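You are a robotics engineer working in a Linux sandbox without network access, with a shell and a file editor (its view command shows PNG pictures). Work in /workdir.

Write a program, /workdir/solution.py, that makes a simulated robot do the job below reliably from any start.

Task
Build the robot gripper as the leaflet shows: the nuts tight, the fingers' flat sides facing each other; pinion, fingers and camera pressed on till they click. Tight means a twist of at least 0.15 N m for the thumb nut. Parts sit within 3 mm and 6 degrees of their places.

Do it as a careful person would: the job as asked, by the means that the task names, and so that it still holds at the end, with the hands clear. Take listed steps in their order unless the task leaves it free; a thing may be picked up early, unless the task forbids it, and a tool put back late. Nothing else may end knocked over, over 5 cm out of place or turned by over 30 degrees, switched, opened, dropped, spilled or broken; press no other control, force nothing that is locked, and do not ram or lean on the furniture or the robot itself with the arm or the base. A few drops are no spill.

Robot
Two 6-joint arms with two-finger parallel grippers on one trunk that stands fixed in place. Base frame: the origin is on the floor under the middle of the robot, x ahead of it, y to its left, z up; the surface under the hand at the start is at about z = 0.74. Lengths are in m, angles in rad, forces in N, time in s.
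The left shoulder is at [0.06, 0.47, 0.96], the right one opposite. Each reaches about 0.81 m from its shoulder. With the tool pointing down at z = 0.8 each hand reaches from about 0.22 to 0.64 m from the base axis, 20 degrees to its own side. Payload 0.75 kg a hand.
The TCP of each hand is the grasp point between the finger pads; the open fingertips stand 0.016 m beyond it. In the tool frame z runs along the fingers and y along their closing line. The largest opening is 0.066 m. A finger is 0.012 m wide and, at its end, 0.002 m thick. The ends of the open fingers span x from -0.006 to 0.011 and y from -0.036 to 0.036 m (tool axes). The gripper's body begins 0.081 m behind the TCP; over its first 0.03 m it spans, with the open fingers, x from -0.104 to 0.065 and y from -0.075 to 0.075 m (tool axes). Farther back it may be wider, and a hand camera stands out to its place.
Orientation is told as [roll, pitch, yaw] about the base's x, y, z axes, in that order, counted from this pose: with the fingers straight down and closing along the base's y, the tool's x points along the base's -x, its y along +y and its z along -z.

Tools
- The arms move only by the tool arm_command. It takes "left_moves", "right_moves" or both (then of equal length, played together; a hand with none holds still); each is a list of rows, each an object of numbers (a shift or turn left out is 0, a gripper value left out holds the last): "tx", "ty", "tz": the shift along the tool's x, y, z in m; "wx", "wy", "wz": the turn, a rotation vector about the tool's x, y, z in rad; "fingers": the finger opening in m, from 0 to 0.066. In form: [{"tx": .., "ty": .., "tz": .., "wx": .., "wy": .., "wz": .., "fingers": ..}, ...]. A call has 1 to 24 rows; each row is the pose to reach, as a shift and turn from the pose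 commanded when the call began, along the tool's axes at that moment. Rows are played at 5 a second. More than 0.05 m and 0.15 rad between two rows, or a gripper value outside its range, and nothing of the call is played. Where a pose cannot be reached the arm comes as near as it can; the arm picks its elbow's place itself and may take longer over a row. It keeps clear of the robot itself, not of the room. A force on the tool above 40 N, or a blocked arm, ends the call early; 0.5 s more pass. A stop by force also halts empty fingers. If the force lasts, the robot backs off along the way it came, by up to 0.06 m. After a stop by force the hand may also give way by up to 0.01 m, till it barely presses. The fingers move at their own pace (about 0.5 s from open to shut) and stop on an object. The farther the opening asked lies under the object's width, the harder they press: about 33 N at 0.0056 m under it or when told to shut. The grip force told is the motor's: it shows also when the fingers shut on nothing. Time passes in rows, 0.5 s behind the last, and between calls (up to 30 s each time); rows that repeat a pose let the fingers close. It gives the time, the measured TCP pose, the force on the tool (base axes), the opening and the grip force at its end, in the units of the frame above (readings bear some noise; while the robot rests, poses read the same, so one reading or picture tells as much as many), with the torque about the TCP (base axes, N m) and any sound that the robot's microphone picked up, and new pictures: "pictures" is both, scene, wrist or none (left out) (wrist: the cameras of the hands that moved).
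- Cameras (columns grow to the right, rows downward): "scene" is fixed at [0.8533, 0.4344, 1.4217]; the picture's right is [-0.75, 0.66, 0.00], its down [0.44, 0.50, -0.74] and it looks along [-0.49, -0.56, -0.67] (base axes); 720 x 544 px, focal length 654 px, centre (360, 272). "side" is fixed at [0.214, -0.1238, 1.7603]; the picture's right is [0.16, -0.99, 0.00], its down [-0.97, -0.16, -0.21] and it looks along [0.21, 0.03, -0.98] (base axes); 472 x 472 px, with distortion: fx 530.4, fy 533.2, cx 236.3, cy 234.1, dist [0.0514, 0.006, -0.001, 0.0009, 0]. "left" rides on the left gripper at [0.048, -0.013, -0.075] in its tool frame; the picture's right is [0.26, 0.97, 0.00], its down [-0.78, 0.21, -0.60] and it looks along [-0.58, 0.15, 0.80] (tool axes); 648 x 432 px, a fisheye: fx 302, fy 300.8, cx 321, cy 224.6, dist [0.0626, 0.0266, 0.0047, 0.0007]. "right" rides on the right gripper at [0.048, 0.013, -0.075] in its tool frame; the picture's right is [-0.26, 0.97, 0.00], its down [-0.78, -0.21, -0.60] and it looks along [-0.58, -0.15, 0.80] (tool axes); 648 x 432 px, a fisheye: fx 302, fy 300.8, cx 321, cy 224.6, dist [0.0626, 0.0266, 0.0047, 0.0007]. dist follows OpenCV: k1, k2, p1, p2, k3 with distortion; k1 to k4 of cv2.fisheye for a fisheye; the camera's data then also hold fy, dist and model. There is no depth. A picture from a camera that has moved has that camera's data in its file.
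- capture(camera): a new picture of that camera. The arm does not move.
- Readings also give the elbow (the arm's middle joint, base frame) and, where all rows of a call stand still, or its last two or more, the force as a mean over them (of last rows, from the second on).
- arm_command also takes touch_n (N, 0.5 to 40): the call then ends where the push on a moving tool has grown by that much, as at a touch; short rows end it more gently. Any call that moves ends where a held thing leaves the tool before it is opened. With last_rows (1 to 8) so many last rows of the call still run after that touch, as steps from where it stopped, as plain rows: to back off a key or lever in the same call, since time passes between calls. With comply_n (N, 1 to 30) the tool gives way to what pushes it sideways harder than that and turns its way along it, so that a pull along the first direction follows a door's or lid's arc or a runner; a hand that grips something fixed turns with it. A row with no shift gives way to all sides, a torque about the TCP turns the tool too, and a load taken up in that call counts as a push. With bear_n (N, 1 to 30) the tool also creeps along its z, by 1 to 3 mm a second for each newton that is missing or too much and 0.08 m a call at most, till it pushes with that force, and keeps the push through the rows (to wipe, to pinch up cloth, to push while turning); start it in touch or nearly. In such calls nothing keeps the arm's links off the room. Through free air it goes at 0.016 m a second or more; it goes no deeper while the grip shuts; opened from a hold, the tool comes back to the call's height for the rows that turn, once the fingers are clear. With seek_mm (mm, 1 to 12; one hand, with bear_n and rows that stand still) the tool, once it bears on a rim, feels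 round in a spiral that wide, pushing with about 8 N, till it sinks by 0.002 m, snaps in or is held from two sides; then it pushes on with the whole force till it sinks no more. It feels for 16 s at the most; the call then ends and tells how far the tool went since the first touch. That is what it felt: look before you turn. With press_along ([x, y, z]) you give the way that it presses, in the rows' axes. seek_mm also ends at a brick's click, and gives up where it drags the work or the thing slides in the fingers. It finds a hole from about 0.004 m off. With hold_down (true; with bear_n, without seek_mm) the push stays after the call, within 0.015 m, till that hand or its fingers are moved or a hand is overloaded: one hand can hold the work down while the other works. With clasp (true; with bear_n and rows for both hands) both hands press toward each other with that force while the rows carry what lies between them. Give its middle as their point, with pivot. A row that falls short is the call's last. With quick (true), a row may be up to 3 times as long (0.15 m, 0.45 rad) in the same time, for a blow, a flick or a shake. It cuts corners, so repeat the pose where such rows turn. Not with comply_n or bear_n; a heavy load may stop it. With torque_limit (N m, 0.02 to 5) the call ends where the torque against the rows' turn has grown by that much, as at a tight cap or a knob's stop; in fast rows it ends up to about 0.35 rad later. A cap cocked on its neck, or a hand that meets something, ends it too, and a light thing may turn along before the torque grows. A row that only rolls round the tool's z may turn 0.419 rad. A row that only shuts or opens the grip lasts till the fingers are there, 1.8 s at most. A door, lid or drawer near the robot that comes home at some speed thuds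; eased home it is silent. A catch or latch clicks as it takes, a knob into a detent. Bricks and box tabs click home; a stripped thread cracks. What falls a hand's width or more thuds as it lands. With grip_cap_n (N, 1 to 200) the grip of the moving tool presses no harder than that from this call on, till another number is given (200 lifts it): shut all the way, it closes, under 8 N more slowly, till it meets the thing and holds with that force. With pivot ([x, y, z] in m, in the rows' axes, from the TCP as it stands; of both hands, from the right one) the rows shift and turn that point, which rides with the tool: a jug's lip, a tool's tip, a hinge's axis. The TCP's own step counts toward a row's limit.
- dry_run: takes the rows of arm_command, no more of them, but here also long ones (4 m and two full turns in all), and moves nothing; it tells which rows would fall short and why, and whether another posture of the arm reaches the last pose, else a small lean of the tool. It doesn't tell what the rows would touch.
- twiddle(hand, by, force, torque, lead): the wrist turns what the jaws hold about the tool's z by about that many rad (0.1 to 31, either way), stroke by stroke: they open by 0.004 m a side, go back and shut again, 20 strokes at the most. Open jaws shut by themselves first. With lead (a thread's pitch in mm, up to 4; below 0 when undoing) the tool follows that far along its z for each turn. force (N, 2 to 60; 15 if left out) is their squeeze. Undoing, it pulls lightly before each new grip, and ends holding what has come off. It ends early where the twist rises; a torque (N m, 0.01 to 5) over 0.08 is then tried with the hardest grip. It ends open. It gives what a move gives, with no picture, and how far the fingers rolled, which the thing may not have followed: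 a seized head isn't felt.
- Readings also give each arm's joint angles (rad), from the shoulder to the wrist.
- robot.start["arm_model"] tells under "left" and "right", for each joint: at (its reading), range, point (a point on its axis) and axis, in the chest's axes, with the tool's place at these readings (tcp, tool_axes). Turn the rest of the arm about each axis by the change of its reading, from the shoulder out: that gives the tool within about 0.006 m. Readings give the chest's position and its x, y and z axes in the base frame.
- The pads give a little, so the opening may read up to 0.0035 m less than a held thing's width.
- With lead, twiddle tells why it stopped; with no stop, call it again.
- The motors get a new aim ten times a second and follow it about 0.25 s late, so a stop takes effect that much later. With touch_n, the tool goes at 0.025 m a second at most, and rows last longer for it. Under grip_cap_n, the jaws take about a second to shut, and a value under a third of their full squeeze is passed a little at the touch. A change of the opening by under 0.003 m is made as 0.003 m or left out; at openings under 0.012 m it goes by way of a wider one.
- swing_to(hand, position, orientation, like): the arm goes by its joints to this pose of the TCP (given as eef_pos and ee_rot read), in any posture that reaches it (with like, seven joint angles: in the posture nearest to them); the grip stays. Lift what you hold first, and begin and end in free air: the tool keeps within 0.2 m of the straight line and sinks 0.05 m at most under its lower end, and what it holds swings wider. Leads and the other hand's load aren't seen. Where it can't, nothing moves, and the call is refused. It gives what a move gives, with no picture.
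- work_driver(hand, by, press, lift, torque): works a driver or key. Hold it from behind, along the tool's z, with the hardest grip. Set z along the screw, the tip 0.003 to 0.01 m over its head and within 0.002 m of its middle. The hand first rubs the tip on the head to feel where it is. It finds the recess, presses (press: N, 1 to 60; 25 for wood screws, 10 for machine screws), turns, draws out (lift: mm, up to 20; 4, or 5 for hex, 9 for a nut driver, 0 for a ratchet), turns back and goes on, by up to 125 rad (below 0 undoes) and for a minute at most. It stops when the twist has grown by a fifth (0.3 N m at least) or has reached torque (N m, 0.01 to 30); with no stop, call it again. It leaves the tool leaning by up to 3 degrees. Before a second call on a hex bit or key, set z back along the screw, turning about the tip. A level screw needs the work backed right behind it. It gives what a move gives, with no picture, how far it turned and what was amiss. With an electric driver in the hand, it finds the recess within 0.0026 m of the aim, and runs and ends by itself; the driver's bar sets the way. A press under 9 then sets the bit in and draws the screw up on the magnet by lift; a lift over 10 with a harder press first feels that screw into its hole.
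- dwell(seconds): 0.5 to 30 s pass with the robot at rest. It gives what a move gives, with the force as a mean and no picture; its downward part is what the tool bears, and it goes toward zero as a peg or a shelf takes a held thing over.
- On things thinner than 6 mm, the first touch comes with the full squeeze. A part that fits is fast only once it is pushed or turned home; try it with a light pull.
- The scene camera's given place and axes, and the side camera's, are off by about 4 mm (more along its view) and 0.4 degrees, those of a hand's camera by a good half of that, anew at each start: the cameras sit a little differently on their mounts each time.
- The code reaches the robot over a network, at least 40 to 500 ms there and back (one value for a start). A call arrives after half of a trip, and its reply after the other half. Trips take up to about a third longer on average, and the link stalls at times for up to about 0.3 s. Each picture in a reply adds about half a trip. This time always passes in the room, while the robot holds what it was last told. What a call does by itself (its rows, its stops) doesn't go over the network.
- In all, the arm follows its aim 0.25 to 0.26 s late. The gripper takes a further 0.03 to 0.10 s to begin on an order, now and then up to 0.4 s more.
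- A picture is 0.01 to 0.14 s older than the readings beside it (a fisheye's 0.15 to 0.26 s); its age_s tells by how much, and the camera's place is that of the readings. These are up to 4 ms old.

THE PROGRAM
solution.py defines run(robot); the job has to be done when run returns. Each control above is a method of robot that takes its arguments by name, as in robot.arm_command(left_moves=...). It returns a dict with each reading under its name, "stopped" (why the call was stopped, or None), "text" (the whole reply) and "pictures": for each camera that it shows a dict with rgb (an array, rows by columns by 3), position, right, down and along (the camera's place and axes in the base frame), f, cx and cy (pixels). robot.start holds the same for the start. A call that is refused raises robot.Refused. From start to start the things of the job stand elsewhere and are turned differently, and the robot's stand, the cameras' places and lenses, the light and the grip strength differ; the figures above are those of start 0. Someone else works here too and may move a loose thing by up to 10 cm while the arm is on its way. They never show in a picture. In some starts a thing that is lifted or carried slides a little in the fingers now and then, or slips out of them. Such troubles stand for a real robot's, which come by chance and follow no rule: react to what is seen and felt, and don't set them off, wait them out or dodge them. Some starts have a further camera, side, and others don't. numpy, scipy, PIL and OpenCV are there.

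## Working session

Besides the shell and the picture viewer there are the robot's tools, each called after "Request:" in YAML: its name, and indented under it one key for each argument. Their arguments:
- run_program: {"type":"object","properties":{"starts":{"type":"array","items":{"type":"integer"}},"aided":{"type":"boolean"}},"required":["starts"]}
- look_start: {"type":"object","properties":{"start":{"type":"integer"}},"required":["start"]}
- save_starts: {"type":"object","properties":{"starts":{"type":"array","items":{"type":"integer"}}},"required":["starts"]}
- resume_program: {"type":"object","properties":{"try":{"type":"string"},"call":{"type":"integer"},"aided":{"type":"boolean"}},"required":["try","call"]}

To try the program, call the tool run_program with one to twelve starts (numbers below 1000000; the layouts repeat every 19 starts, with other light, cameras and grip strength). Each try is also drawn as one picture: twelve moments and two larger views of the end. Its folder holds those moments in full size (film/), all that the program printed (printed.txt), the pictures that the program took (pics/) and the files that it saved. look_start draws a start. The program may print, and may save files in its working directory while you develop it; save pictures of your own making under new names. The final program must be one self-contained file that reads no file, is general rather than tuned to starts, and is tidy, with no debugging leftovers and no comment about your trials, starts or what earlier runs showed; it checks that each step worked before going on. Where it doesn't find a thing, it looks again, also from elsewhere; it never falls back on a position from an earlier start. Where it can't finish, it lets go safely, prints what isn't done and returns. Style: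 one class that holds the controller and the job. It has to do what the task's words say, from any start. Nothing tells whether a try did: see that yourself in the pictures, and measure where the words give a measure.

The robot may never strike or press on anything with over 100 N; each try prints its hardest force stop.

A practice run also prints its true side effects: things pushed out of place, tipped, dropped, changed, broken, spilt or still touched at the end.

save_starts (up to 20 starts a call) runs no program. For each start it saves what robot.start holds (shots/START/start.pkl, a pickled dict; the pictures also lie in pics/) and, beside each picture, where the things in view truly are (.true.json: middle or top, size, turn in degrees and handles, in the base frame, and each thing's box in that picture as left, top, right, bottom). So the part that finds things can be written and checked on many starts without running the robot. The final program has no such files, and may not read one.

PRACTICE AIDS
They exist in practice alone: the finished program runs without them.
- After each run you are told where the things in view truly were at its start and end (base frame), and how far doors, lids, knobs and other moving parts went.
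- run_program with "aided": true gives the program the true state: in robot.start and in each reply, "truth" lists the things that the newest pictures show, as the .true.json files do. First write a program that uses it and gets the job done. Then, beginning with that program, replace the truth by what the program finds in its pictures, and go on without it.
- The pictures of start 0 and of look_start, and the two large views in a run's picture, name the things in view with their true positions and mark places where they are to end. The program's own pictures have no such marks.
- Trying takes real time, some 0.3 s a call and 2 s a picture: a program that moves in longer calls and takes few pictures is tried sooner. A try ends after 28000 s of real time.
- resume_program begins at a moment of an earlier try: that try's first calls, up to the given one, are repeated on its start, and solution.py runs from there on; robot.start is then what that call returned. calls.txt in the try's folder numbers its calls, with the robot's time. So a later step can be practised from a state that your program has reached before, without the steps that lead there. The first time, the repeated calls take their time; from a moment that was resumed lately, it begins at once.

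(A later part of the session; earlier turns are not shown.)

```bash
cd /workdir; cat src/c_arm.py src/d_kit.py
```

```text
from b_vision import *


# ---------------------------------------------------------------- the arm

UPPER_ARM, FOREARM, HAND = 0.30594, 0.3, 0.1998
FLANGE = np.array([[0, 0, 1], [0, 1, 0], [-1, 0, 0]], float)
DOWN = np.diag([-1.0, 1.0, -1.0])
WIDEST = 0.066
PADS = np.array([2.5, 0, 12]) * MM
ARM_SAG, HAND_SAG = np.array([[0, 0.04, 0.032, 0, 0, 0], [0, 0.002, 0, 0.008, 0.0065, 0]])
FRICTION, LOAD_FRICTION = np.array([[0.0024, 0, 0.007, 0.003, 0.0033, 0.0027], [0, 0.029, 0, 0, 0, 0]])
STIFFNESS = np.array([50, 265, 227, 78, 40, 10.0])


def spins(axis, angles):
    """Rotation matrices about a coordinate axis for an array of angles."""
    i, j = (axis + 1) % 3, (axis + 2) % 3
    R = np.zeros(np.shape(angles) + (3, 3))
    R[..., axis, axis] = 1
    R[..., i, i] = R[..., j, j] = np.cos(angles)
    R[..., j, i] = np.sin(angles)
    R[..., i, j] = -R[..., j, i]
    return R


def forward(shoulder, q):
    """Tool poses for joint angles (..., 6)."""
    upper = spins(2, q[..., 0]) @ spins(1, q[..., 1])
    fore = upper @ spins(1, q[..., 2])
    hand = fore @ spins(0, q[..., 3]) @ spins(1, q[..., 4]) @ spins(0, q[..., 5])
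    M = np.zeros(q.shape[:-1] + (4, 4))
    M[..., :3, :3] = hand @ FLANGE
    M[..., :3, 3] = shoulder + UPPER_ARM * upper[..., 0] + FOREARM * fore[..., 0] + HAND * hand[..., 0]
    M[..., 3, 3] = 1
    return M


def backward(shoulder, M):
    """Joint angles for tool poses (..., 4, 4); beyond its reach the arm comes out straight."""
    w = M[..., :3, 3] - HAND * M[..., :3, 2] - shoulder
    d = np.linalg.norm(w, axis=-1)
    waist = np.arctan2(w[..., 1], w[..., 0])
    elbow = np.arccos(np.clip((d * d - UPPER_ARM ** 2 - FOREARM ** 2) / (2 * UPPER_ARM * FOREARM), -1, 1))
    lift = -np.arcsin(w[..., 2] / d) - np.arctan2(FOREARM * np.sin(elbow), UPPER_ARM + FOREARM * np.cos(elbow))
    W = spins(1, -lift - elbow) @ spins(2, -waist) @ M[..., :3, :3] @ FLANGE.T
    return np.stack([waist, lift, elbow, np.arctan2(W[..., 1, 0], -W[..., 2, 0]),
                     np.arccos(np.clip(W[..., 0, 0], -1, 1)), np.arctan2(W[..., 0, 1], W[..., 0, 2])], -1)


def jacobian(shoulder, q, point):
    """Shift of a point that rides with the tool, and the tool's turn, per radian of each joint."""
    M = forward(shoulder, q + np.vstack([np.zeros(6), 1e-6 * np.eye(6)]))
    D = (M[1:] @ inverse(M[0]) - np.eye(4)) * 1e6
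    return np.vstack([(D @ np.r_[point, 1])[:, :3].T, D[:, 2, 1], D[:, 0, 2], D[:, 1, 0]])


def leads(arm, q):
    """How far the commands have to lead the joints in a posture: against the arm's weight, and against friction."""
    J = jacobian(arm.shoulder, q, move(forward(arm.shoulder, q), (0, 0, -HAND)))
    hand = np.cross(J[3:].T, forward(arm.shoulder, q)[:3, 2])[:, 2]
    return ARM_SAG * J[2] + HAND_SAG * hand, FRICTION + LOAD_FRICTION * np.abs(J[2] + 0.1 * hand)


def strain(arm, q):
    """A cost of postures that grows toward the arm's limits and is infinite beyond them."""
    elbow, bend, rolls = q[..., 2], q[..., 4], np.abs(q - arm.zero)[..., [3, 5]]
    allowed = ((elbow > 0.3) & (elbow < 2.6) & (bend > 0.2) & (bend < 2.0) & (rolls[..., 0] < 2.0)
               & (rolls[..., 1] < 2.92) & (np.abs(q[..., 0]) < 1.6))
    cost = (np.maximum(0, 0.7 - elbow) * 2.5) ** 2 + (np.maximum(0, 0.6 - bend) * 2.5) ** 2
    return np.where(allowed, cost + np.maximum(0, rolls[..., 1] - 2.5) ** 2, np.inf)


def read_pose(reply, name):
    return pose(Rotation.from_euler('xyz', reply[name + '_ee_rot']).as_matrix() @ DOWN, reply[name + '_eef_pos'])


JAW = make_shape([(outline(-21, 20, 5.4, 24, -38), outline(-1.7, 7.8, 0, 2, 16.3)),
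                  (outline(-26, 28, 6.6, 27, -47), outline(-21, 21.5, 5.4, 26, -38)),
                  (outline(-29, 26, 7.5, 28, -60), outline(-26, 28, 6.6, 27, -47)),
                  block(-30, 20, 7.5, 28, -81, -60)], step=2)
PALM = make_shape([block(-32, 32, -75, 75, -130, -81), block(30, 65, -35, 35, -130, -78),
                   (outline(-112, -30, -26, 26, -130), outline(-104, -30, -26, 26, -92)),
                   block(-28, 28, -30, 30, -225, -130)], step=8)
JAW_EDGES = (np.array([[(-2.05, 0.11, 16.6), (-23.08, 5.89, -42.53)], [(-1.23, -0.04, 17.3), (5.06, 0.12, 17.64)],
                       [(7.77, 2.14, 18.47), (16.78, 19.98, -24.94)], [(2.03, 2.06, -0.98), (8.7, 5.53, -35.36)],
                       [(8.68, 6.01, -40.6), (14.56, 7.1, -47.03)], [(-5.43, 7.29, -54.61), (12.2, 7.73, -54.46)],
                       [(0.2, 2.4, -4.48), (-15.78, 6.73, -49.56)]]) + (0.15, 0, -1.15)) * MM


def jaw_poses(opening):
    return [pose(np.diag([1.0, s, 1.0]), [0, s * opening / 2, 0]) for s in (1, -1)]


def fit_mount(views, told):
    """The hand camera's pose in the tool's axes, from the edges of the open fingers in its pictures."""
    along = np.linspace(0, 1, 14)[:, None, None]
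    line = (JAW_EDGES[:, 0] * (1 - along) + JAW_EDGES[:, 1] * along).transpose(1, 0, 2).reshape(-1, 3)
    way = np.repeat(unit(JAW_EDGES[:, 1] - JAW_EDGES[:, 0]), 14, 0)
    points = np.vstack([move(N, line) for N in jaw_poses(WIDEST)])
    tangents = np.vstack([way @ N[:3, :3].T for N in jaw_poses(WIDEST)])
    edge, prior = np.arange(len(points)) // 14, np.diag(1 / np.repeat([0.003, 0.003], 3) ** 2)
    best = None
    for guess in itertools.product((0, 0.004, -0.004), repeat=3):
        x = np.r_[guess, 0, 0, 0]
        for sigma in (10, 7, 5, 4, 3, 2, 1.5, 1, 1):
            back = inverse(told @ twist(x))
            P, known, pull, support = move(back, points), prior.copy(), -prior @ x, 0
            for view in views:
                px, normal, gain = edge_lines(view, P, tangents @ back[:3, :3].T)
                offset, weight = edge_offsets(view, px, normal, edge, sigma)
                weight = (weight ** (4 if sigma > 3 else 1)) * in_picture(view, P)[1] / (1 + (offset / (0.6 * sigma)) ** 2)
                J = -np.hstack([gain, np.cross(P, gain)])
                known += J.T @ (J * weight[:, None]) / len(views)
                pull += J.T @ (weight * offset) / len(views)
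                support += weight.mean() / len(views)
            x = x + np.linalg.solve(known, pull)
        if best is None or support > best.support:
            best = Rec(pose=told @ twist(x), known=known, support=support)
    return best
from c_arm import *


# ---------------------------------------------------------------- the kit

MAT_TOP, MAT_THICKNESS = 0.75, 0.01
MAT_LOW, MAT_HIGH, LEAFLET_FOOT = np.array([-0.185, -0.36]), np.array([0.115, 0.36]), 0.145
WORK_LOW, WORK_HIGH = np.array([-0.21, -0.46]), np.array([LEAFLET_FOOT, 0.46])
RAIL_TOP = 0.012
STUDS = [(x, y) for x in (22.5, -22.5) for y in (62, -62)]
X, Y = np.eye(3)[:2]
LEVEL_SPREAD, LEANING_SPREAD = (0.004, 0.004, 0.0015, 0.02, 0.02, 0.2), (0.006, 0.006, 0.006, 0.12, 0.12, 0.2)
REGRIP, SLANT_WIDTH = 1.5, 0.016
PEG, WORKING_PLAY, FINAL_PLAY = np.array([0, 32, 74.5]) * MM, 3.5 * MM, 1.5 * MM
PITCH, NUT_RUN, NUT_GRIP, NUT_OPENING, STROKE_STEP, TIGHT = 0.001, 0.0062, 0.011, 0.031, 0.13, 0.26


def base_shape():
    solids = [block(-30, 30, -74, 74, 0, 6, 4), block(-62, -29, -16, 16, 0, 6)]
    solids += frame((-15.4, 15.4, -36.9, 14.9), (-12.4, 12.4, -33.9, 11.9), 6, 18)
    solids += frame((-57.1, -40.8, -10.2, 10.2), (-53.2, -44.7, -6.25, 6.25), 6, 20)
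    solids += [rod(x, y, 6, 6, 42) for x, y in STUDS]
    red = make_shape(solids, step=1.5, colours=('red',))
    for x, y in STUDS:
        a, b = np.sign([x, y])
        solids += [rod(x, y, 2.9, 42, 67.4), rod(x, y, 2.9, 67.4, 68.4, 2),
                   block(*sorted([a * 30.4, a * 38.4]), *sorted([b * 56.4, b * 74.4]), 0, 8),
                   block(*sorted([a * 12.4, a * 38.4]), *sorted([b * 74.4, b * 82.4]), 0, 8)]
    return make_shape(solids, step=1.5, colours=('red', 'white')), red


def fixture_shapes():
    """What is fixed on the mat: two rails and a socket that stand up, two plates and a label that lie flat."""
    rails, socket = [block(30, 106, y - 4, y + 4, 0, 12) for y in (180, 260)], [block(-24, -6, 309, 331, 0, 14)]
    flat = [block(-127, -111, y - 11, y + 11, 0, 1) for y in (-152, -262)] + [block(-180, -162, -67, 67, 0, 0.5)]
    return [make_shape(solids, step=3, colours=('white', 'grey', 'black')) for solids in (rails, socket, flat)]


def part_shapes():
    rim = outline(-30, 30, -74, 74, 0, 4)
    ends = [np.vstack([rim[:10], [[-30, 52, 0], [30, 52, 0]]]), np.vstack([rim[10:], [[30, -52, 0], [-30, -52, 0]]])]
    track = [block(-30, 30, -74, 74, 0, 4, 4), block(17.3, 30, -53, 53, 4, 15), block(-30, -17.3, -53, 53, 4, 15),
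             block(-9, 9, -53, 53, 4, 8)] + [(e + [0, 0, 4], e + [0, 0, 15]) for e in ends]
    track_holes = [(circle(x, y, z, 3.4), s) for x, y in STUDS for z, s in ((15, 1), (0, -1))]
    return {
        'servo': make_shape([block(-11.9, 11.9, -22.4, 22.4, 0, 33.9, 1), rod(0, 11, 4, 33.9, 45), rod(0, 11, 2.9, 45, 50.6)],
                            [(circle(x, y, 34.2, 1.5, 12), 1) for x in (9, -9) for y in (19.5, -19.5)]),
        'track': make_shape(track, track_holes + [(circle(0, 0, 8, 5.3), 1), (circle(0, 0, 0, 5.3), -1)], 1.5),
        'pinion': make_shape([rod(0, 0, 10.35, 0, 6.6), rod(0, 0, 6.35, 6.6, 15.8)], [(circle(0, 0, 0, 3.15), -1)]),
        'rack': make_shape([block(9.3, 17, 0, 62, 0, 10), block(-8, 9.3, 0, 20, 4, 10), block(-8, 8, 0, 20, 10, 18),
                            block(-3.8, 3.8, 5.2, 14.8, 18, 29)]),
        'keeper': make_shape([block(-7.5, 7.5, -74, 74, 0, 4, 3.5)],
                             [(circle(0, y, z, 3.4), s) for y in (62, -62) for z, s in ((4, 1), (0, -1))], 1.5),
        'nut': make_shape([rod(0, 0, 10.7, 4, 16), rod(0, 0, 6.5, 0, 4)],
                          [(circle(0, 0, 16, 3.1), 1), (circle(0, 0, 0, 3.1), -1)]),
        'finger': make_shape([block(-8, 8, -9, 9, 0, 11.8), (outline(-8, 8, -9, 9, 11.8), outline(-8, 8, -9, -0.1, 48)),
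                              block(-5.45, 5.45, -6.9, -2.1, 48, 64.8)], [(outline(-4, 4, -5, 5, 0), -1)]),
        'pad': make_shape([block(-8.8, 8.8, -5.8, 5.8, 0.1, 21.8)]),
        'camera': make_shape([block(-10.75, 10.75, -12.8, 12.8, 11.5, 34.3, 1.2), block(-4, 4, -6, 6, 0, 11.5),
                              rod(0, 0, 6.9, 34.3, 42.9)], [(circle(0, 0, 42.9, 4.6), 1)]),
    }


def make_kit():
    """Each kind of part: its colours, its count, the turns that leave it alike, and its holds.

    A hold is a point (mm), the line along which the fingers close, the width there (mm) and a cost;
    holds that cost 1 or more serve only to move a part on the mat."""
    half, full = [np.eye(3), rot_z(np.pi)], [rot_z(a) for a in np.arange(24) * np.pi / 12]
    dark = ('grey', 'black', 'white')
    kinds = [
        Rec(name='servo', colours=('black',) + dark, count=1, alike=half[:1],
            holds=[((0, y, z), X, 24, abs(y) / 40 + (z - 23) / 20) for y in (-10, 0, 10) for z in (23, 30)]
            + [((0, 0, 23), Y, 45, 0.1), ((0, 0, 30), Y, 45, 0.5), ((0, -10, 17), UP, 34, 1)]),
        Rec(name='track', colours=('white',), count=1, alike=half,
            holds=[((0, y, z), X, 60, (y / 40) ** 2 + (z - 8) / 12) for y in (-39, -20, 0, 20, 39) for z in (8, 13)]),
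        Rec(name='pinion', colours=('orange', 'yellow'), count=1, alike=full,
            holds=[((0, 0, 13), X, 13, 0), ((0, 0, 15.5), X, 13, 0.1), ((0, 0, 5.5), X, 20, 0.9), ((0, 0, 2), X, 20, 1),
                   ((0, 0, 8), UP, 16, 1.5)]),
        Rec(name='rack', colours=('blue',), count=2, alike=half[:1],
            holds=[((0, 10, 13), Y, 20, 0), ((0, 10, 17), Y, 20, 0.3), ((0, 10, 16), X, 16, 0.3),
                   ((0, 10, 24), X, 7.6, 0.5), ((0, 10, 24), Y, 9.6, 0.5), ((-5, 10, 11), Y, 20, 0.5), ((6, 10, 8), Y, 20, 1)]
            + [((13.15, y, 7), X, 7.7, 1) for y in (32, 52)] + [((13.15, y, 5), UP, 10, 1) for y in (32, 52)]),
        Rec(name='keeper', colours=('white',), count=2, alike=half + [rot_x(np.pi), rot_y(np.pi)],
            holds=[((0, y, z), X, 15, (y / 60) ** 2 + abs(y) / 300 + cost)
                   for y in (-48, -15, 0, 15, 48) for z, cost in ((3.5, 0), (0.5, 0), (5, 0.3), (-1, 0.3))]),
        Rec(name='nut', colours=('yellow', 'orange'), count=4, alike=full,
            holds=[((0, 0, 10), X, 21.5, 0), ((0, 0, 14), X, 21.5, 0.4), ((0, 0, 6), X, 21.5, 1), ((0, 0, 8), UP, 16, 1.5)]),
        Rec(name='finger', colours=('red',), count=2, alike=half[:1],
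            holds=[((0, -3, z), X, 16, abs(z - 25) / 40) for z in (8, 15, 25, 35, 44)]
            + [((0, 0, 8), Y, 18, 1), ((0, -4.5, 56), X, 10.9, 1), ((0, -4.5, 56), Y, 4.8, 1)]),
        Rec(name='pad', colours=('black',) + dark, count=2, alike=half,
            holds=[((0, 0, z), line, width, cost + abs(z - 11) / 15) for z in (6, 11, 16)
                   for line, width, cost in ((X, 18, 0), (Y, 12, 0.2))]
            + [((0, y, 11), X, 18, 0.5) for y in (-3, 3)] + [((0, 0, 11), UP, 22, 1.5)]),
        Rec(name='camera', colours=dark, count=1, alike=half,
            holds=[((0, 0, z), line, width, abs(z - 22) / 20) for z in (17, 22, 30) for line, width in ((Y, 26), (X, 22))]),
    ]
    shapes = part_shapes()
    for kind in kinds:
        kind.shape = kind.core = kind.hull = shapes[kind.name]
        if kind.name == 'pinion':
            kind.core = make_shape([rod(0, 0, 9, 0, 2), rod(0, 0, 6, 2, 16)])
            kind.hull = make_shape([rod(0, 0, 10.35, 0, 8), rod(0, 0, 6.35, 8, 16)])
        kind.shape.colours, kind.colour = kind.colours, kind.colours[0]
        kind.centre = centre_of(kind.core)
        kind.round = len(kind.alike) == len(full)
        looks = kind.alike + [rot_x(np.pi), rot_y(np.pi)] * (kind.name == 'pad')
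        kind.alike, kind.looks_alike = (np.array([pose(R, kind.shape.middle - R @ kind.shape.middle) for R in turns])
                                        for turns in (kind.alike, looks))
        kind.rests = distinct(kind, resting_ups(kind.core), 0.1)
        kind.stands = kind.rests[:1] + [up for up in kind.rests[1:] if kind.round and abs(up[2]) < 0.3
                                        or footing(kind, turn_onto(up, UP), unit(circle(0, 0, 0, 1))).min() > 0.2]
        kind.leans = distinct(kind, spread_directions(110), 0.22)
        kind.edge_count = mean_edge_count(kind.shape)
        kind.upright = 3 if kind.name == 'nut' else 1.5
        kind.dip, kind.drop = (2.5 * MM, 3 * MM) if kind.name == 'keeper' else (0, 0)
        kind.clicks = kind.name in ('pinion', 'finger', 'camera')
        kind.forces = (14, 21, 27, 32, 36, 36) if kind.clicks else {'keeper': (), 'pad': (12, 22)}.get(kind.name, (10,))
        kind.play = (8 if kind.name == 'rack' else 2.8) * MM
        kind.grips = None
    return {kind.name: kind for kind in kinds}


def mean_edge_count(shape):
    """How many edge points a picture of a shape shows on average."""
    counts = []
    for way in spread_directions(12):
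        f1, f2 = shape.n1 @ way, shape.n2 @ way
        facing = np.where(shape.kind == 1, f1 * f2 < 0, np.maximum(f1, f2) > 0.03)
        counts.append((~blocked(shape, shape.middle + way, shape.points[facing])).sum())
    return np.mean(counts)


def spread_directions(n):
    z, a = 1 - (2 * np.arange(n) + 1) / n, np.arange(n) * np.pi * (3 - np.sqrt(5))
    return np.stack([np.sqrt(1 - z * z) * np.cos(a), np.sqrt(1 - z * z) * np.sin(a), z], -1)


def centre_of(shape):
    cloud = np.stack(np.meshgrid(*np.linspace(shape.low, shape.high, 25)[1::2].T), -1).reshape(-1, 3)
    return cloud[depth_in(shape, cloud) > 0].mean(0)


def resting_ups(shape):
    """The directions, in a shape's axes, that point up when it rests on a level surface."""
    centre = centre_of(shape)
    faces = np.unique(ConvexHull(shape.corners).equations.round(6), axis=0)
    heights = -(faces[:, :3] @ centre + faces[:, 3])
    feet = centre + faces[:, :3] * heights[:, None]
    stable = (feet @ faces[:, :3].T + faces[:, 3]).max(1) < 1e-6
    return -faces[stable, :3][np.argsort(faces[stable, 2])]


def footing(kind, R, ways):
    """How far a part that rests turned by R can be tilted toward each of some level directions before it topples."""
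    corners = (kind.core.corners - kind.centre) @ R.T
    low = corners[:, 2].min()
    return np.arctan2((corners[corners[:, 2] < low + 0.05 * MM] @ ways.T).max(0), -low)


def tipped(kind, M, grips):
    """For each grip, a pose on one edge from which a part tips to its rest at M, and that keeps the hand more upright."""
    shape, fingers = kind.shape, (M @ grips)[:, :3, 2]
    ways = unit(fingers * (1, 1, 0))
    angles = np.clip(np.arccos(np.clip(-fingers[:, 2], -1, 1)) - 0.5, 0, 0.55 * np.maximum(footing(kind, M[:3, :3], ways), 0))
    poses = np.tile(M, (len(grips), 1, 1))
    poses[:, :3, :3] = Rotation.from_rotvec(np.cross(UP, ways) * angles[:, None]).as_matrix() @ M[:3, :3]
    poses[:, :2, 3] = (move(M, shape.middle) - poses[:, :3, :3] @ shape.middle)[:, :2]
    poses[:, 2, 3] = move(M, shape.corners)[:, 2].min() - (poses[:, 2, :3] @ shape.corners.T).min(1)
    return poses


def distinct(kind, ups, angle):
    kept = []
    for up in ups:
        if all((kind.alike[:, :3, :3] @ up @ other).max() < np.cos(angle) for other in kept):
            kept.append(up)
    return kept


def turn_onto(a, b):
    """The shortest rotation that takes direction a to direction b."""
    axis = np.cross(a, b)
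    if np.linalg.norm(axis) < 1e-6:
        return np.eye(3) if a @ b > 0 else turn(np.pi * unit(np.cross(a, X if abs(a[0]) < 0.9 else Y)))
    return turn(unit(axis) * np.arctan2(np.linalg.norm(axis), a @ b))


def laid(shape, R, xy, floor):
    """The pose of a shape turned by R, with its middle over xy, that just touches a floor."""
    return pose(R, np.r_[xy - (R @ shape.middle)[:2], floor - (shape.corners @ R[2]).min()])


def postures(kind, ups, steps):
    """Rotations that bring each of these directions up, at so many headings; of alike ones only one."""
    out = []
    for up in ups:
        same = int((kind.alike[:, :3, :3] @ up @ up > 0.9999).sum())
        out += [rot_z(2 * np.pi * i / steps) @ turn_onto(up, UP) for i in range(max(1, steps // same))]
    return out


def distance_between(a, A, b, B, reach=0.02):
    """The distance between two shapes at poses A and B (negative inside each other), counted up to a reach."""
    least = reach
    if np.linalg.norm(move(A, a.middle) - move(B, b.middle)) < a.radius + b.radius + reach:
        D = inverse(A) @ B
        for shape, points in ((a, move(D, b.points)), (b, move(inverse(D), a.points))):
            points = points[((points > shape.low - least) & (points < shape.high + least)).all(1)]
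            if len(points):
                least = min(least, -depth_in(shape, points).max())
    return least


def grips_of(kind):
    """All ways to hold a part: the tool's pose in the part's axes, the part's width there, and a cost."""
    if kind.grips is None:
        found = []
        for (point, line, width, cost), sign, a in itertools.product(kind.holds, (1, -1), np.radians(np.arange(0, 360, 7.5))):
            z = turn(line * a) @ (X if line[2] else -UP)
            R = np.stack([np.cross(sign * line, z), sign * line, z], 1)
            grip = pose(R, np.array(point) * MM - R @ PADS)
            if distance_between(PALM, grip, kind.hull, np.eye(4)) > 3 * MM and all(
                    distance_between(JAW, grip @ N, kind.hull, np.eye(4), 0.002) > 0.3 * MM for N in jaw_poses((width + 2) * MM)):
                turns = kind.alike[:12] if kind.round and not line[2] else [np.eye(4)]
                found += [(N @ grip, width * MM, cost) for N in turns]
        poses, widths, costs = map(np.array, zip(*found))
        kind.grips = Rec(poses=poses, widths=widths, costs=costs.astype(np.float32))
    return kind.grips


def unlike(kind, A, B):
    """The angle between two poses of a part, short of the turns that leave its outline alike."""
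    traces = np.einsum('ij,nji->n', A[:3, :3].T @ B[:3, :3], kind.looks_alike[:, :3, :3])
    return float(np.arccos(np.clip((traces.max() - 1) / 2, -1, 1)))


def steps_of_leaflet():
    """The leaflet's steps: the kind of part, its pose in the base's axes, how deep it goes on (mm), and its slider.

    A slider is a rack with its finger and pad; it is free to move along the track."""
    half = rot_z(np.pi)
    steps = [('servo', None, (0, -11, 6), 12, 0), ('track', None, (0, 0, 42), 26.4, 0), ('pinion', None, (0, 0, 51), 5.6, 0),
             ('rack', None, (0, -42, 46), 11, -1), ('rack', half, (0, 42, 46), 11, 1),
             ('keeper', None, (22.5, 0, 57), 11.4, 0), ('keeper', None, (-22.5, 0, 57), 11.4, 0)]
    steps += [('nut', None, (x, y, 61.5), 6.9, 0) for x, y in STUDS]
    steps += [('finger', half, (0, -32, 65), 10, -1), ('finger', None, (0, 32, 65), 10, 1),
              ('pad', None, (0, -27.5, 113.2), 16.3, -1), ('pad', None, (0, 27.5, 113.2), 16.3, 1),
              ('camera', None, (-49, 0, 8.5), 11.5, 0)]
    return [Rec(number=number, name=name, place=pose(R, np.array(p) * MM), depth=depth * MM, slider=slider,
                part=None, done=False, doubts=0, turned=0) for number, (name, R, p, depth, slider) in enumerate(steps)]
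```

```bash
cd /workdir; cat src/e_core.py
```

```text
from d_kit import *


class Trouble(Exception):
    """A step did not work out and has to be taken again."""


class Core:

    def __init__(self, robot):
        self.robot = robot
        self.kit = make_kit()
        self.base_shape, self.base_red = base_shape()
        self.fixtures = fixture_shapes()
        self.base = None
        self.parts = []
        self.sounds, self.trouble = '', None
        self.decoys = []
        self.rng = np.random.default_rng(0)
        self.steps = steps_of_leaflet()
        start, self.arms = robot.start, []
        for name, side in (('right', -1), ('left', 1)):
            read = read_pose(start, name)
            self.arms.append(Rec(
                name=name, side=side, aim=read, anchored=False, zero=np.zeros(6), load=None, parked=False, gain=np.ones(3, np.float32),
                shoulder=np.add(start['chest position'], start['arm_model'][name]['point'][1]),
                mount=inverse(read) @ place_of(start['pictures'][name]), lens=lens_of(start['pictures'][name]),
                picture_size=np.shape(start['pictures'][name]['rgb'])[:2]))
        self.take_readings(start)

    # ------------------------------------------------------------ moving

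    def take_readings(self, reply):
        self.reply = reply
        for arm in self.arms:
            arm.read = read_pose(reply, arm.name)
            arm.q = backward(arm.shoulder, arm.read) + arm.zero
            arm.tool = forward(arm.shoulder, arm.q)
            arm.opening = reply[arm.name + '_opening']
            arm.force = np.array(reply[arm.name + '_ft_force'])

    def anchor(self, arm):
        """Tell the arm to rest where it is; after that its commanded pose is known exactly."""
        aim = forward(arm.shoulder, arm.q - arm.zero + leads(arm, arm.q)[0])
        angles = Rotation.from_matrix(aim[:3, :3] @ DOWN.T).as_euler('xyz')
        try:
            self.take_readings(self.robot.swing_to(hand=arm.name, position=aim[:3, 3].tolist(), orientation=angles.tolist(),
                                                   like=self.reply[arm.name + '_joint angles']))
            arm.anchored = not self.reply['stopped']
        except self.robot.Refused:
            arm.anchored = False
        arm.aim = aim if arm.anchored else arm.read
        self.note('anchor', arm)

    def lag(self, arm):
        """How far each joint's command lies ahead of the joint."""
        return backward(arm.shoulder, arm.aim) + arm.zero - arm.q

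    def send(self, arm, aims, fingers=None, **options):
        """Command these joint angles, one a row; gives the reason if the robot stopped short."""
        aims = np.array(aims) - arm.zero
        aims[:, 2] = np.maximum(aims[:, 2], 0.15)
        poses = [arm.aim]
        for M in forward(arm.shoulder, aims):
            last, step = poses[-1], twist_of(inverse(poses[-1]) @ M)
            n = int(max(np.linalg.norm(step[:3]) / 0.048, np.linalg.norm(step[3:]) / 0.145)) + 1
            poses += [last @ twist(step * i / n) for i in range(1, n)] + [M]
        for first in range(1, len(poses), 24):
            back, chunk = inverse(arm.aim), poses[first:first + 24]
            rows = [dict(zip(('tx', 'ty', 'tz', 'wx', 'wy', 'wz'), map(float, twist_of(back @ M)))) for M in chunk]
            if fingers is not None:
                rows[0]['fingers'] = float(np.clip(fingers, 0, WIDEST))
            last_chunk = first + 24 >= len(poses)
            wanted = {key: value for key, value in options.items() if last_chunk or key != 'pictures'}
            self.take_readings(self.robot.arm_command(**{arm.name + '_moves': rows}, **wanted))
            self.sounds += self.reply['text']
            arm.aim = chunk[-1]
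            stopped = self.reply['stopped'] or ('a row fell short' if 'short by' in self.reply['text'] else None)
            if stopped:
                self.anchor(arm)
            if arm.load and arm.opening < 0.3 * arm.load.width:
                self.lose_load(arm)
            if stopped:
                return stopped
        return None

    def lose_load(self, arm):
        name, arm.load = arm.load.kind.name, None
        raise Trouble(f'the {name} slipped out of the fingers')

    def drive(self, arm, aims, **options):
        """Command joint angles on a move that should run to its end."""
        stopped = self.send(arm, aims, **options)
        if stopped:
            raise Trouble(f'the {arm.name} arm was stopped: {stopped}')

    def aims_along(self, arm, path, rest=0):
        """The commands that take the joints through a path, leading each by what friction and sag hold it back."""
        q, (sag, friction), aims = arm.q, leads(arm, arm.q), []
        drag = np.clip(self.lag(arm) - sag, -friction, friction)
        for goal in path:
            sag, friction = leads(arm, goal)
            drag = drag + (friction * np.sign(goal - q) - drag) * np.minimum(1, np.abs(goal - q) / 0.002)
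            aims.append(goal + sag + drag)
            q = goal
        return aims + aims[-1:] * rest

    def follow(self, arm, path, rest=0, **options):
        self.drive(arm, self.aims_along(arm, path, rest), **options)

    def relax(self, arm, **options):
        """Take all push off the hand."""
        self.drive(arm, [arm.q + leads(arm, arm.q)[0]] * 2, **options)

    def straight(self, arm, start, goal, pace):
        """Joint angles along a straight line of the tool, at most pace metres apart."""
        way, spin = goal[:3, 3] - start[:3, 3], turn_vector(goal[:3, :3] @ start[:3, :3].T)
        n = max(2, int(max(np.linalg.norm(way), np.linalg.norm(spin) * 0.2) / pace) + 1)
        poses = [pose(turn(spin * s) @ start[:3, :3], start[:3, 3] + way * s) for s in np.arange(1, n + 1) / n]
        return list(backward(arm.shoulder, np.array(poses)))

    def glide(self, arm, goal, pace=0.008, **options):
        self.follow(arm, self.straight(arm, arm.tool, goal, pace), **options)

    def work_fingers(self, arm, opening, **options):
        """Open or shut the fingers while the arm stays as it is commanded."""
        self.drive(arm, [arm.q + self.lag(arm)], fingers=opening, **options)

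    def raised(self, arm, tool, height):
        """A tool pose lifted by a height, and drawn in as far as the arm's reach asks."""
        wrist = tool[:3, 3] - HAND * tool[:3, 2] - arm.shoulder
        reach = max(np.linalg.norm(wrist), 0.598)
        out = min(np.hypot(*wrist[:2]), np.sqrt(reach ** 2 - (wrist[2] + height) ** 2))
        return shift(np.r_[unit(wrist[:2]) * out - wrist[:2], height]) @ tool

    def sweep(self, arm, a, b):
        """Joint angles on a gently starting and ending move between two postures."""
        share = np.linspace(0, 1, 41)
        poses = forward(arm.shoulder, a + (b - a) * share[:, None])
        steps = [max(np.linalg.norm(B[:3, 3] - A[:3, 3]) / 0.04, angle_of(A[:3, :3].T @ B[:3, :3]) / 0.135)
                 for A, B in zip(poses, poses[1:])]
        length = np.r_[0, np.cumsum(steps) + 1e-9 * np.arange(1, 41)]
        n = int(length[-1]) + 3
        paces = np.minimum(1, 0.4 * np.minimum(np.arange(1, n + 1), np.arange(n, 0, -1)))
        return [a + (b - a) * s for s in np.interp(np.cumsum(paces) / paces.sum() * length[-1], length, share)]

    def travel(self, arm, goal, fingers=None, rest=0, **options):
        """Bring the tool to a pose by the lowest way that clears everything."""
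        if not arm.parked:
            self.make_room(arm)
        if not arm.anchored:
            self.anchor(arm)
        things, opening = self.obstacles(), arm.opening if fingers is None else fingers
        ends = [self.clearance(arm, M, opening, things) for M in (arm.tool, goal)]
        for height in (0, 0.015, 0.03, 0.05, 0.07, 0.1, 0.13, 0.17):
            level = min(arm.tool[2, 3], goal[2, 3]) + height
            above = [self.raised(arm, M, max(level - M[2, 3], min(height, 0.03) * (gap < 0.012)))
                     for M, gap in zip((arm.tool, goal), ends)]
            middle = self.sweep(arm, *backward(arm.shoulder, np.array(above)))
            checked = np.vstack([middle, (np.array(middle[1:]) + middle[:-1]) / 2])
            if all(self.clearance(arm, M, opening, things) > 0.011 for M in forward(arm.shoulder, checked)):
                break
        rise, sink = [self.straight(arm, A, B, 0.02) if abs(A[2, 3] - B[2, 3]) > MM else []
                      for A, B in ((arm.tool, above[0]), (above[1], goal))]
        self.follow(arm, rise + middle + sink, rest, fingers=fingers, **options)

    def make_room(self, arm):
        """Park the other arm at its own side."""
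        for other in self.arms:
            if other is not arm and not other.parked:
                self.park(other)

    def park(self, arm):
        arm.parked = True
        self.travel(arm, pose(DOWN, arm.shoulder + (0.26, -0.04 * arm.side, 0.02)))

    def use(self, arm):
        self.make_room(arm)
        arm.parked = False
        return arm

    # ------------------------------------------------------------ what is in the way

    def obstacles(self, without=None):
        things = [(part.kind.shape, part.pose) for part in self.parts if part is not without]
        return things + [(shape, self.base) for shape in (self.base_shape, *self.fixtures[:2]) if self.base is not None]

    def floor_under(self, points):
        """The height of the mat, or beside it of the table, under points."""
        if self.base is None:
            return np.full(np.shape(points)[:-1], MAT_TOP)
        local = (np.asarray(points)[..., :2] - self.base[:2, 3]) @ self.base[:2, :2]
        on_mat = ((local > MAT_LOW) & (local < MAT_HIGH)).all(-1)
        return self.base[2, 3] - MAT_THICKNESS * ~on_mat

    def room_above_table(self, points):
        """How far points stay from the table and from the leaflets that lean behind the mat."""
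        room = points[..., 2] - self.floor_under(points)
        if self.base is not None:
            local = move(inverse(self.base), points)
            room = np.minimum(room, (LEAFLET_FOOT - local[..., 0]) * 0.94 + (local[..., 2] + MAT_THICKNESS) * 0.34)
        return room.min(-1)

    def clearance(self, arm, tool, opening, things, loaded=True, dip=0):
        """The least distance of the hand, and of what it holds, from the table and from these things."""
        bodies = [(JAW, tool @ N) for N in jaw_poses(opening)] + [(PALM, tool)]
        if loaded and arm.load:
            bodies.append((arm.load.kind.shape, tool @ arm.load.hold))
        least = min(0.02, *(self.room_above_table(move(M, shape.corners)) + dip for shape, M in bodies))
        spheres = np.array([[*move(B, b.middle), b.radius] for b, B in things]).reshape(-1, 4)
        for a, A in bodies:
            middles = (spheres[:, :3] - A[:3, 3]) @ A[:3, :3]
            apart = np.linalg.norm(middles - np.clip(middles, a.low, a.high), axis=1) - spheres[:, 3]
            for k in np.flatnonzero(apart < least):
                least = min(least, distance_between(a, A, *things[k], max(least, MM)))
        return least

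    # ------------------------------------------------------------ looking

    def hand_view(self, arm, picture=None):
        """The hand camera's picture, with its true place, its colours balanced and the fingers masked."""
        view = make_view(picture or self.reply['pictures'][arm.name])
        view.arm, view.read, view.opening = arm, arm.read, arm.opening
        self.settle_view(view)
        self.balance(view, arm.gain)
        arm.gain = view.gain
        return view

    def settle_view(self, view):
        arm = view.arm
        view.tool = forward(arm.shoulder, backward(arm.shoulder, view.read) + arm.zero)
        view.camera = view.tool @ arm.mount
        view.covers = [(JAW, inverse(arm.mount) @ N, 0.7 * MM) for N in jaw_poses(view.opening)]

    def balance(self, view, fallback):
        """Scale the colours so that the mat has its usual one."""
        view.gain = fallback
        if self.base is not None:
            grid = np.stack([*np.meshgrid(*np.linspace(MAT_LOW, MAT_HIGH, 50).T), np.zeros((50, 50))], -1)
            rgb, free = self.pixels_at(view, move(self.base, grid))
            rgb = rgb[free & (rgb.min(-1) > 50) & (rgb[..., 2] > 1.03 * rgb[..., 0]) & (rgb[..., 2] < 2 * rgb[..., 0])]
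            if len(rgb) > 30:
                view.gain = MAT_COLOUR / np.median(rgb, axis=0)

    def pixels_at(self, view, grid):
        """The picture's colours at a grid of points, and which of them are in sight."""
        points = move(inverse(view.camera), grid)
        px, free = in_picture(view, points)
        for shape, N, margin in view.covers:
            back = inverse(N)
            free[free] = ~blocked(shape, back[:3, 3], move(back, points[free]), -2 * margin)
        return sample(view.image, px), free

    def look_from(self, arm, tool, **options):
        self.travel(self.use(arm), tool, rest=1, pictures='wrist', **options)
        return self.hand_view(arm)

    def look_again(self, arm):
        self.work_fingers(arm, None, pictures='wrist')
        return self.hand_view(arm)

    def viewpoints(self, arm, target, distance, ray, leans=(0, 0.2, 0.4, 0.6), sways=(0,)):
        """Reachable tool poses whose camera sees a target along a ray of the tool's axes, with their costs."""
        out = unit((target - arm.shoulder) * (1, 1, 0))
        poses, costs = [], []
        for lean, sway, yaw in itertools.product(leans, sways, np.arange(24) * np.pi / 12):
            R = turn(np.cross(out, UP) * lean + out * sway) @ rot_z(yaw) @ DOWN
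            poses.append(pose(R, target - R @ (unit(ray) * distance + arm.mount[:3, 3])))
            costs.append(lean ** 2 + sway ** 2 + 4 * max(0, (R @ unit(ray))[2] + 0.75))
        q = backward(arm.shoulder, np.array(poses))
        costs = costs + strain(arm, q) + 0.1 * np.abs(q - arm.q)[:, 5]
        return [(costs[i], poses[i]) for i in np.argsort(costs) if np.isfinite(costs[i])]

    def is_roomy(self, arm, tool, gap=0.015):
        return self.clearance(arm, tool, WIDEST, self.obstacles()) > gap

    # ------------------------------------------------------------ the base and the arms' true geometry

    def red_spots(self, view):
        """Places on the table, largest first, where a picture shows enough red to be the base."""
        xs, ys = np.arange(0.2, 0.66, 0.002), np.arange(-0.45, 0.45, 0.002)
        grid = np.stack([*np.meshgrid(xs, ys), np.full((len(ys), len(xs)), MAT_TOP + 0.008)], -1)
        rgb, free = self.pixels_at(view, grid)
        mask = cv2.morphologyEx(((likeness(rgb, 'red') > 0.5) & free).astype(np.uint8), cv2.MORPH_OPEN, np.ones((3, 3)))
        count, _, stats, middles = cv2.connectedComponentsWithStats(mask)
        spots = [(stats[i, 4], np.array([xs[0] + 0.002 * middles[i, 0], ys[0] + 0.002 * middles[i, 1], MAT_TOP]))
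                 for i in range(1, count) if stats[i, 4] > 700]
        return [spot for _, spot in sorted(spots, key=lambda item: -item[0])]

    def base_candidates(self):
        """Where the base may be: by the fixed cameras first, then by the hands' from several places."""
        for arm in self.arms:
            self.park(arm)
        for camera in ('scene', 'side'):
            if camera in self.robot.start['pictures']:
                yield from self.red_spots(make_view(self.robot.capture(camera=camera)['pictures'][camera]))[:2]
        for arm, y in itertools.product(self.arms, (0.1, 0.25)):
            yield from self.red_spots(self.look_from(arm, pose(DOWN, (0.42, y * arm.side, 0.95))))[:2]

    def sight_base(self, view, guess, slack):
        """The base's pose as one picture shows it, searched within some slack of a guess."""
        starts = [guess]
        if slack:
            half = 1.15 * self.base_red.radius
            patch = make_patch(view, view.camera, move(guess, self.base_red.middle), half + slack, int(80 * (1 + slack / half)))
            turns = [guess @ pose(rot_z(a)) for a in np.linspace(-7, 7, 13) * slack]
            starts = [shift(way) @ M for _, M, way in match_outlines(patch, 'red', self.base_red, turns, 80)[:2]]
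        sights, spread, fits = [(view, view.camera)], np.repeat([0.003 + slack / 3, 0.01 + slack * 2], 3), []
        for M in starts:
            if slack:
                M = fit([(self.base_red, np.eye(4))], M, sights, spread, (10, 8, 6, 6, 4, 3), 'red').pose
            fits.append(fit([(self.base_shape, np.eye(4))], M, sights, spread, (3, 2, 2, 1.5, 1, 1)))
        return max(fits, key=lambda found: found.support)

    def calibrate(self):
        """Find the base, and from views of it the zeros of both arms' joints and the places of their cameras."""
        sightings = []
        for spot in self.base_candidates():
            self.base = shift(spot)
            arms = sorted(self.arms, key=lambda arm: np.linalg.norm(arm.shoulder - spot))
            if all(self.calibrate_arm(arm, sightings) for arm in arms):
                return
            self.base, sightings = None, []
        raise Trouble('the base was not found')

    def calibrate_arm(self, arm, sightings):
        views, taken = [], []
        for attempt in range(11):
            first = not any(s.arm is arm for s in sightings)
            target = move(self.base, (-0.008, 0, 0.015))
            choices = self.viewpoints(arm, target, 0.26 if first else 0.21, (-0.2, 0, 1), sways=(0, -0.35, 0.35))
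            for i, (cost, M) in enumerate(choices):
                novelty = min([np.abs(backward(arm.shoulder, M) - q)[3:] @ (1, 1, 0.6) for q in taken], default=0)
                choices[i] = (cost - 2 * min(novelty, 1.0), M)
            tool = next(M for _, M in sorted(choices, key=lambda item: item[0])
                        if self.is_roomy(arm, M, 0.019) and M[2, 3] > MAT_TOP + 0.11)
            views.append(self.look_from(arm, tool, fingers=WIDEST))
            taken.append(arm.q)
            if attempt in (0, 2, 5):
                arm.by_fingers = fit_mount(views, inverse(arm.read) @ place_of(self.reply['pictures'][arm.name]))
                arm.mount = arm.by_fingers.pose
                self.settle_view(views[-1])
            found = self.sight_base(views[-1], self.base, 0.06 if first else 0.015)
            self.note('base', views[-1], found)
            if found.support > 0.35 and found.count > 400:
                sightings.append(Rec(arm=arm, q=arm.q - arm.zero, base=inverse(views[-1].camera) @ found.pose))
                self.solve_geometry(sightings)
            elif attempt >= 2 and first:
                return False
            if sum(s.arm is arm for s in sightings) >= 7:
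                break
        return True

    def solve_geometry(self, sightings):
        arms = [arm for arm in self.arms if any(s.arm is arm for s in sightings)]
        origin = self.base[:2, 3].copy()

        def unpack(x):
            base = pose(rot_z(x[3]), np.r_[origin + x[:2], MAT_TOP + x[2]])
            return base, [(arm, x[4 + 12 * k:10 + 12 * k], x[10 + 12 * k:16 + 12 * k]) for k, arm in enumerate(arms)]

        def misfit(x):
            base, unknowns = unpack(x)
            errors = [x[:4] / (0.02, 0.02, 0.001, 0.05)]
            for arm, zero, mount in unknowns:
                own = [s for s in sightings if s.arm is arm]
                D = inverse(base) @ forward(arm.shoulder, np.array([s.q for s in own]) + zero) @ (
                    arm.by_fingers.pose @ twist(mount)) @ np.array([s.base for s in own])
                errors += [D[:, :3, 3].ravel() / 0.0004, Rotation.from_matrix(D[:, :3, :3]).as_rotvec().ravel() / 0.002,
                           zero / (0.02, 0.01, 0.01, 0.05, 0.05, 0.05), np.linalg.cholesky(arm.by_fingers.known).T @ mount]
            return np.concatenate(errors)

        x = np.concatenate([np.zeros(4)] + [np.r_[arm.zero, np.zeros(6)] for arm in arms])
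        x = least_squares(misfit, least_squares(misfit, x, x_scale=0.01).x, loss='soft_l1', f_scale=2, x_scale=0.01).x
        self.base, unknowns = unpack(x)
        for arm, zero, mount in unknowns:
            arm.zero, arm.mount = zero, arm.by_fingers.pose @ twist(mount)
        self.take_readings(self.reply)
        self.note('geometry', x, misfit(x))

    def note(self, *what):
        pass
```

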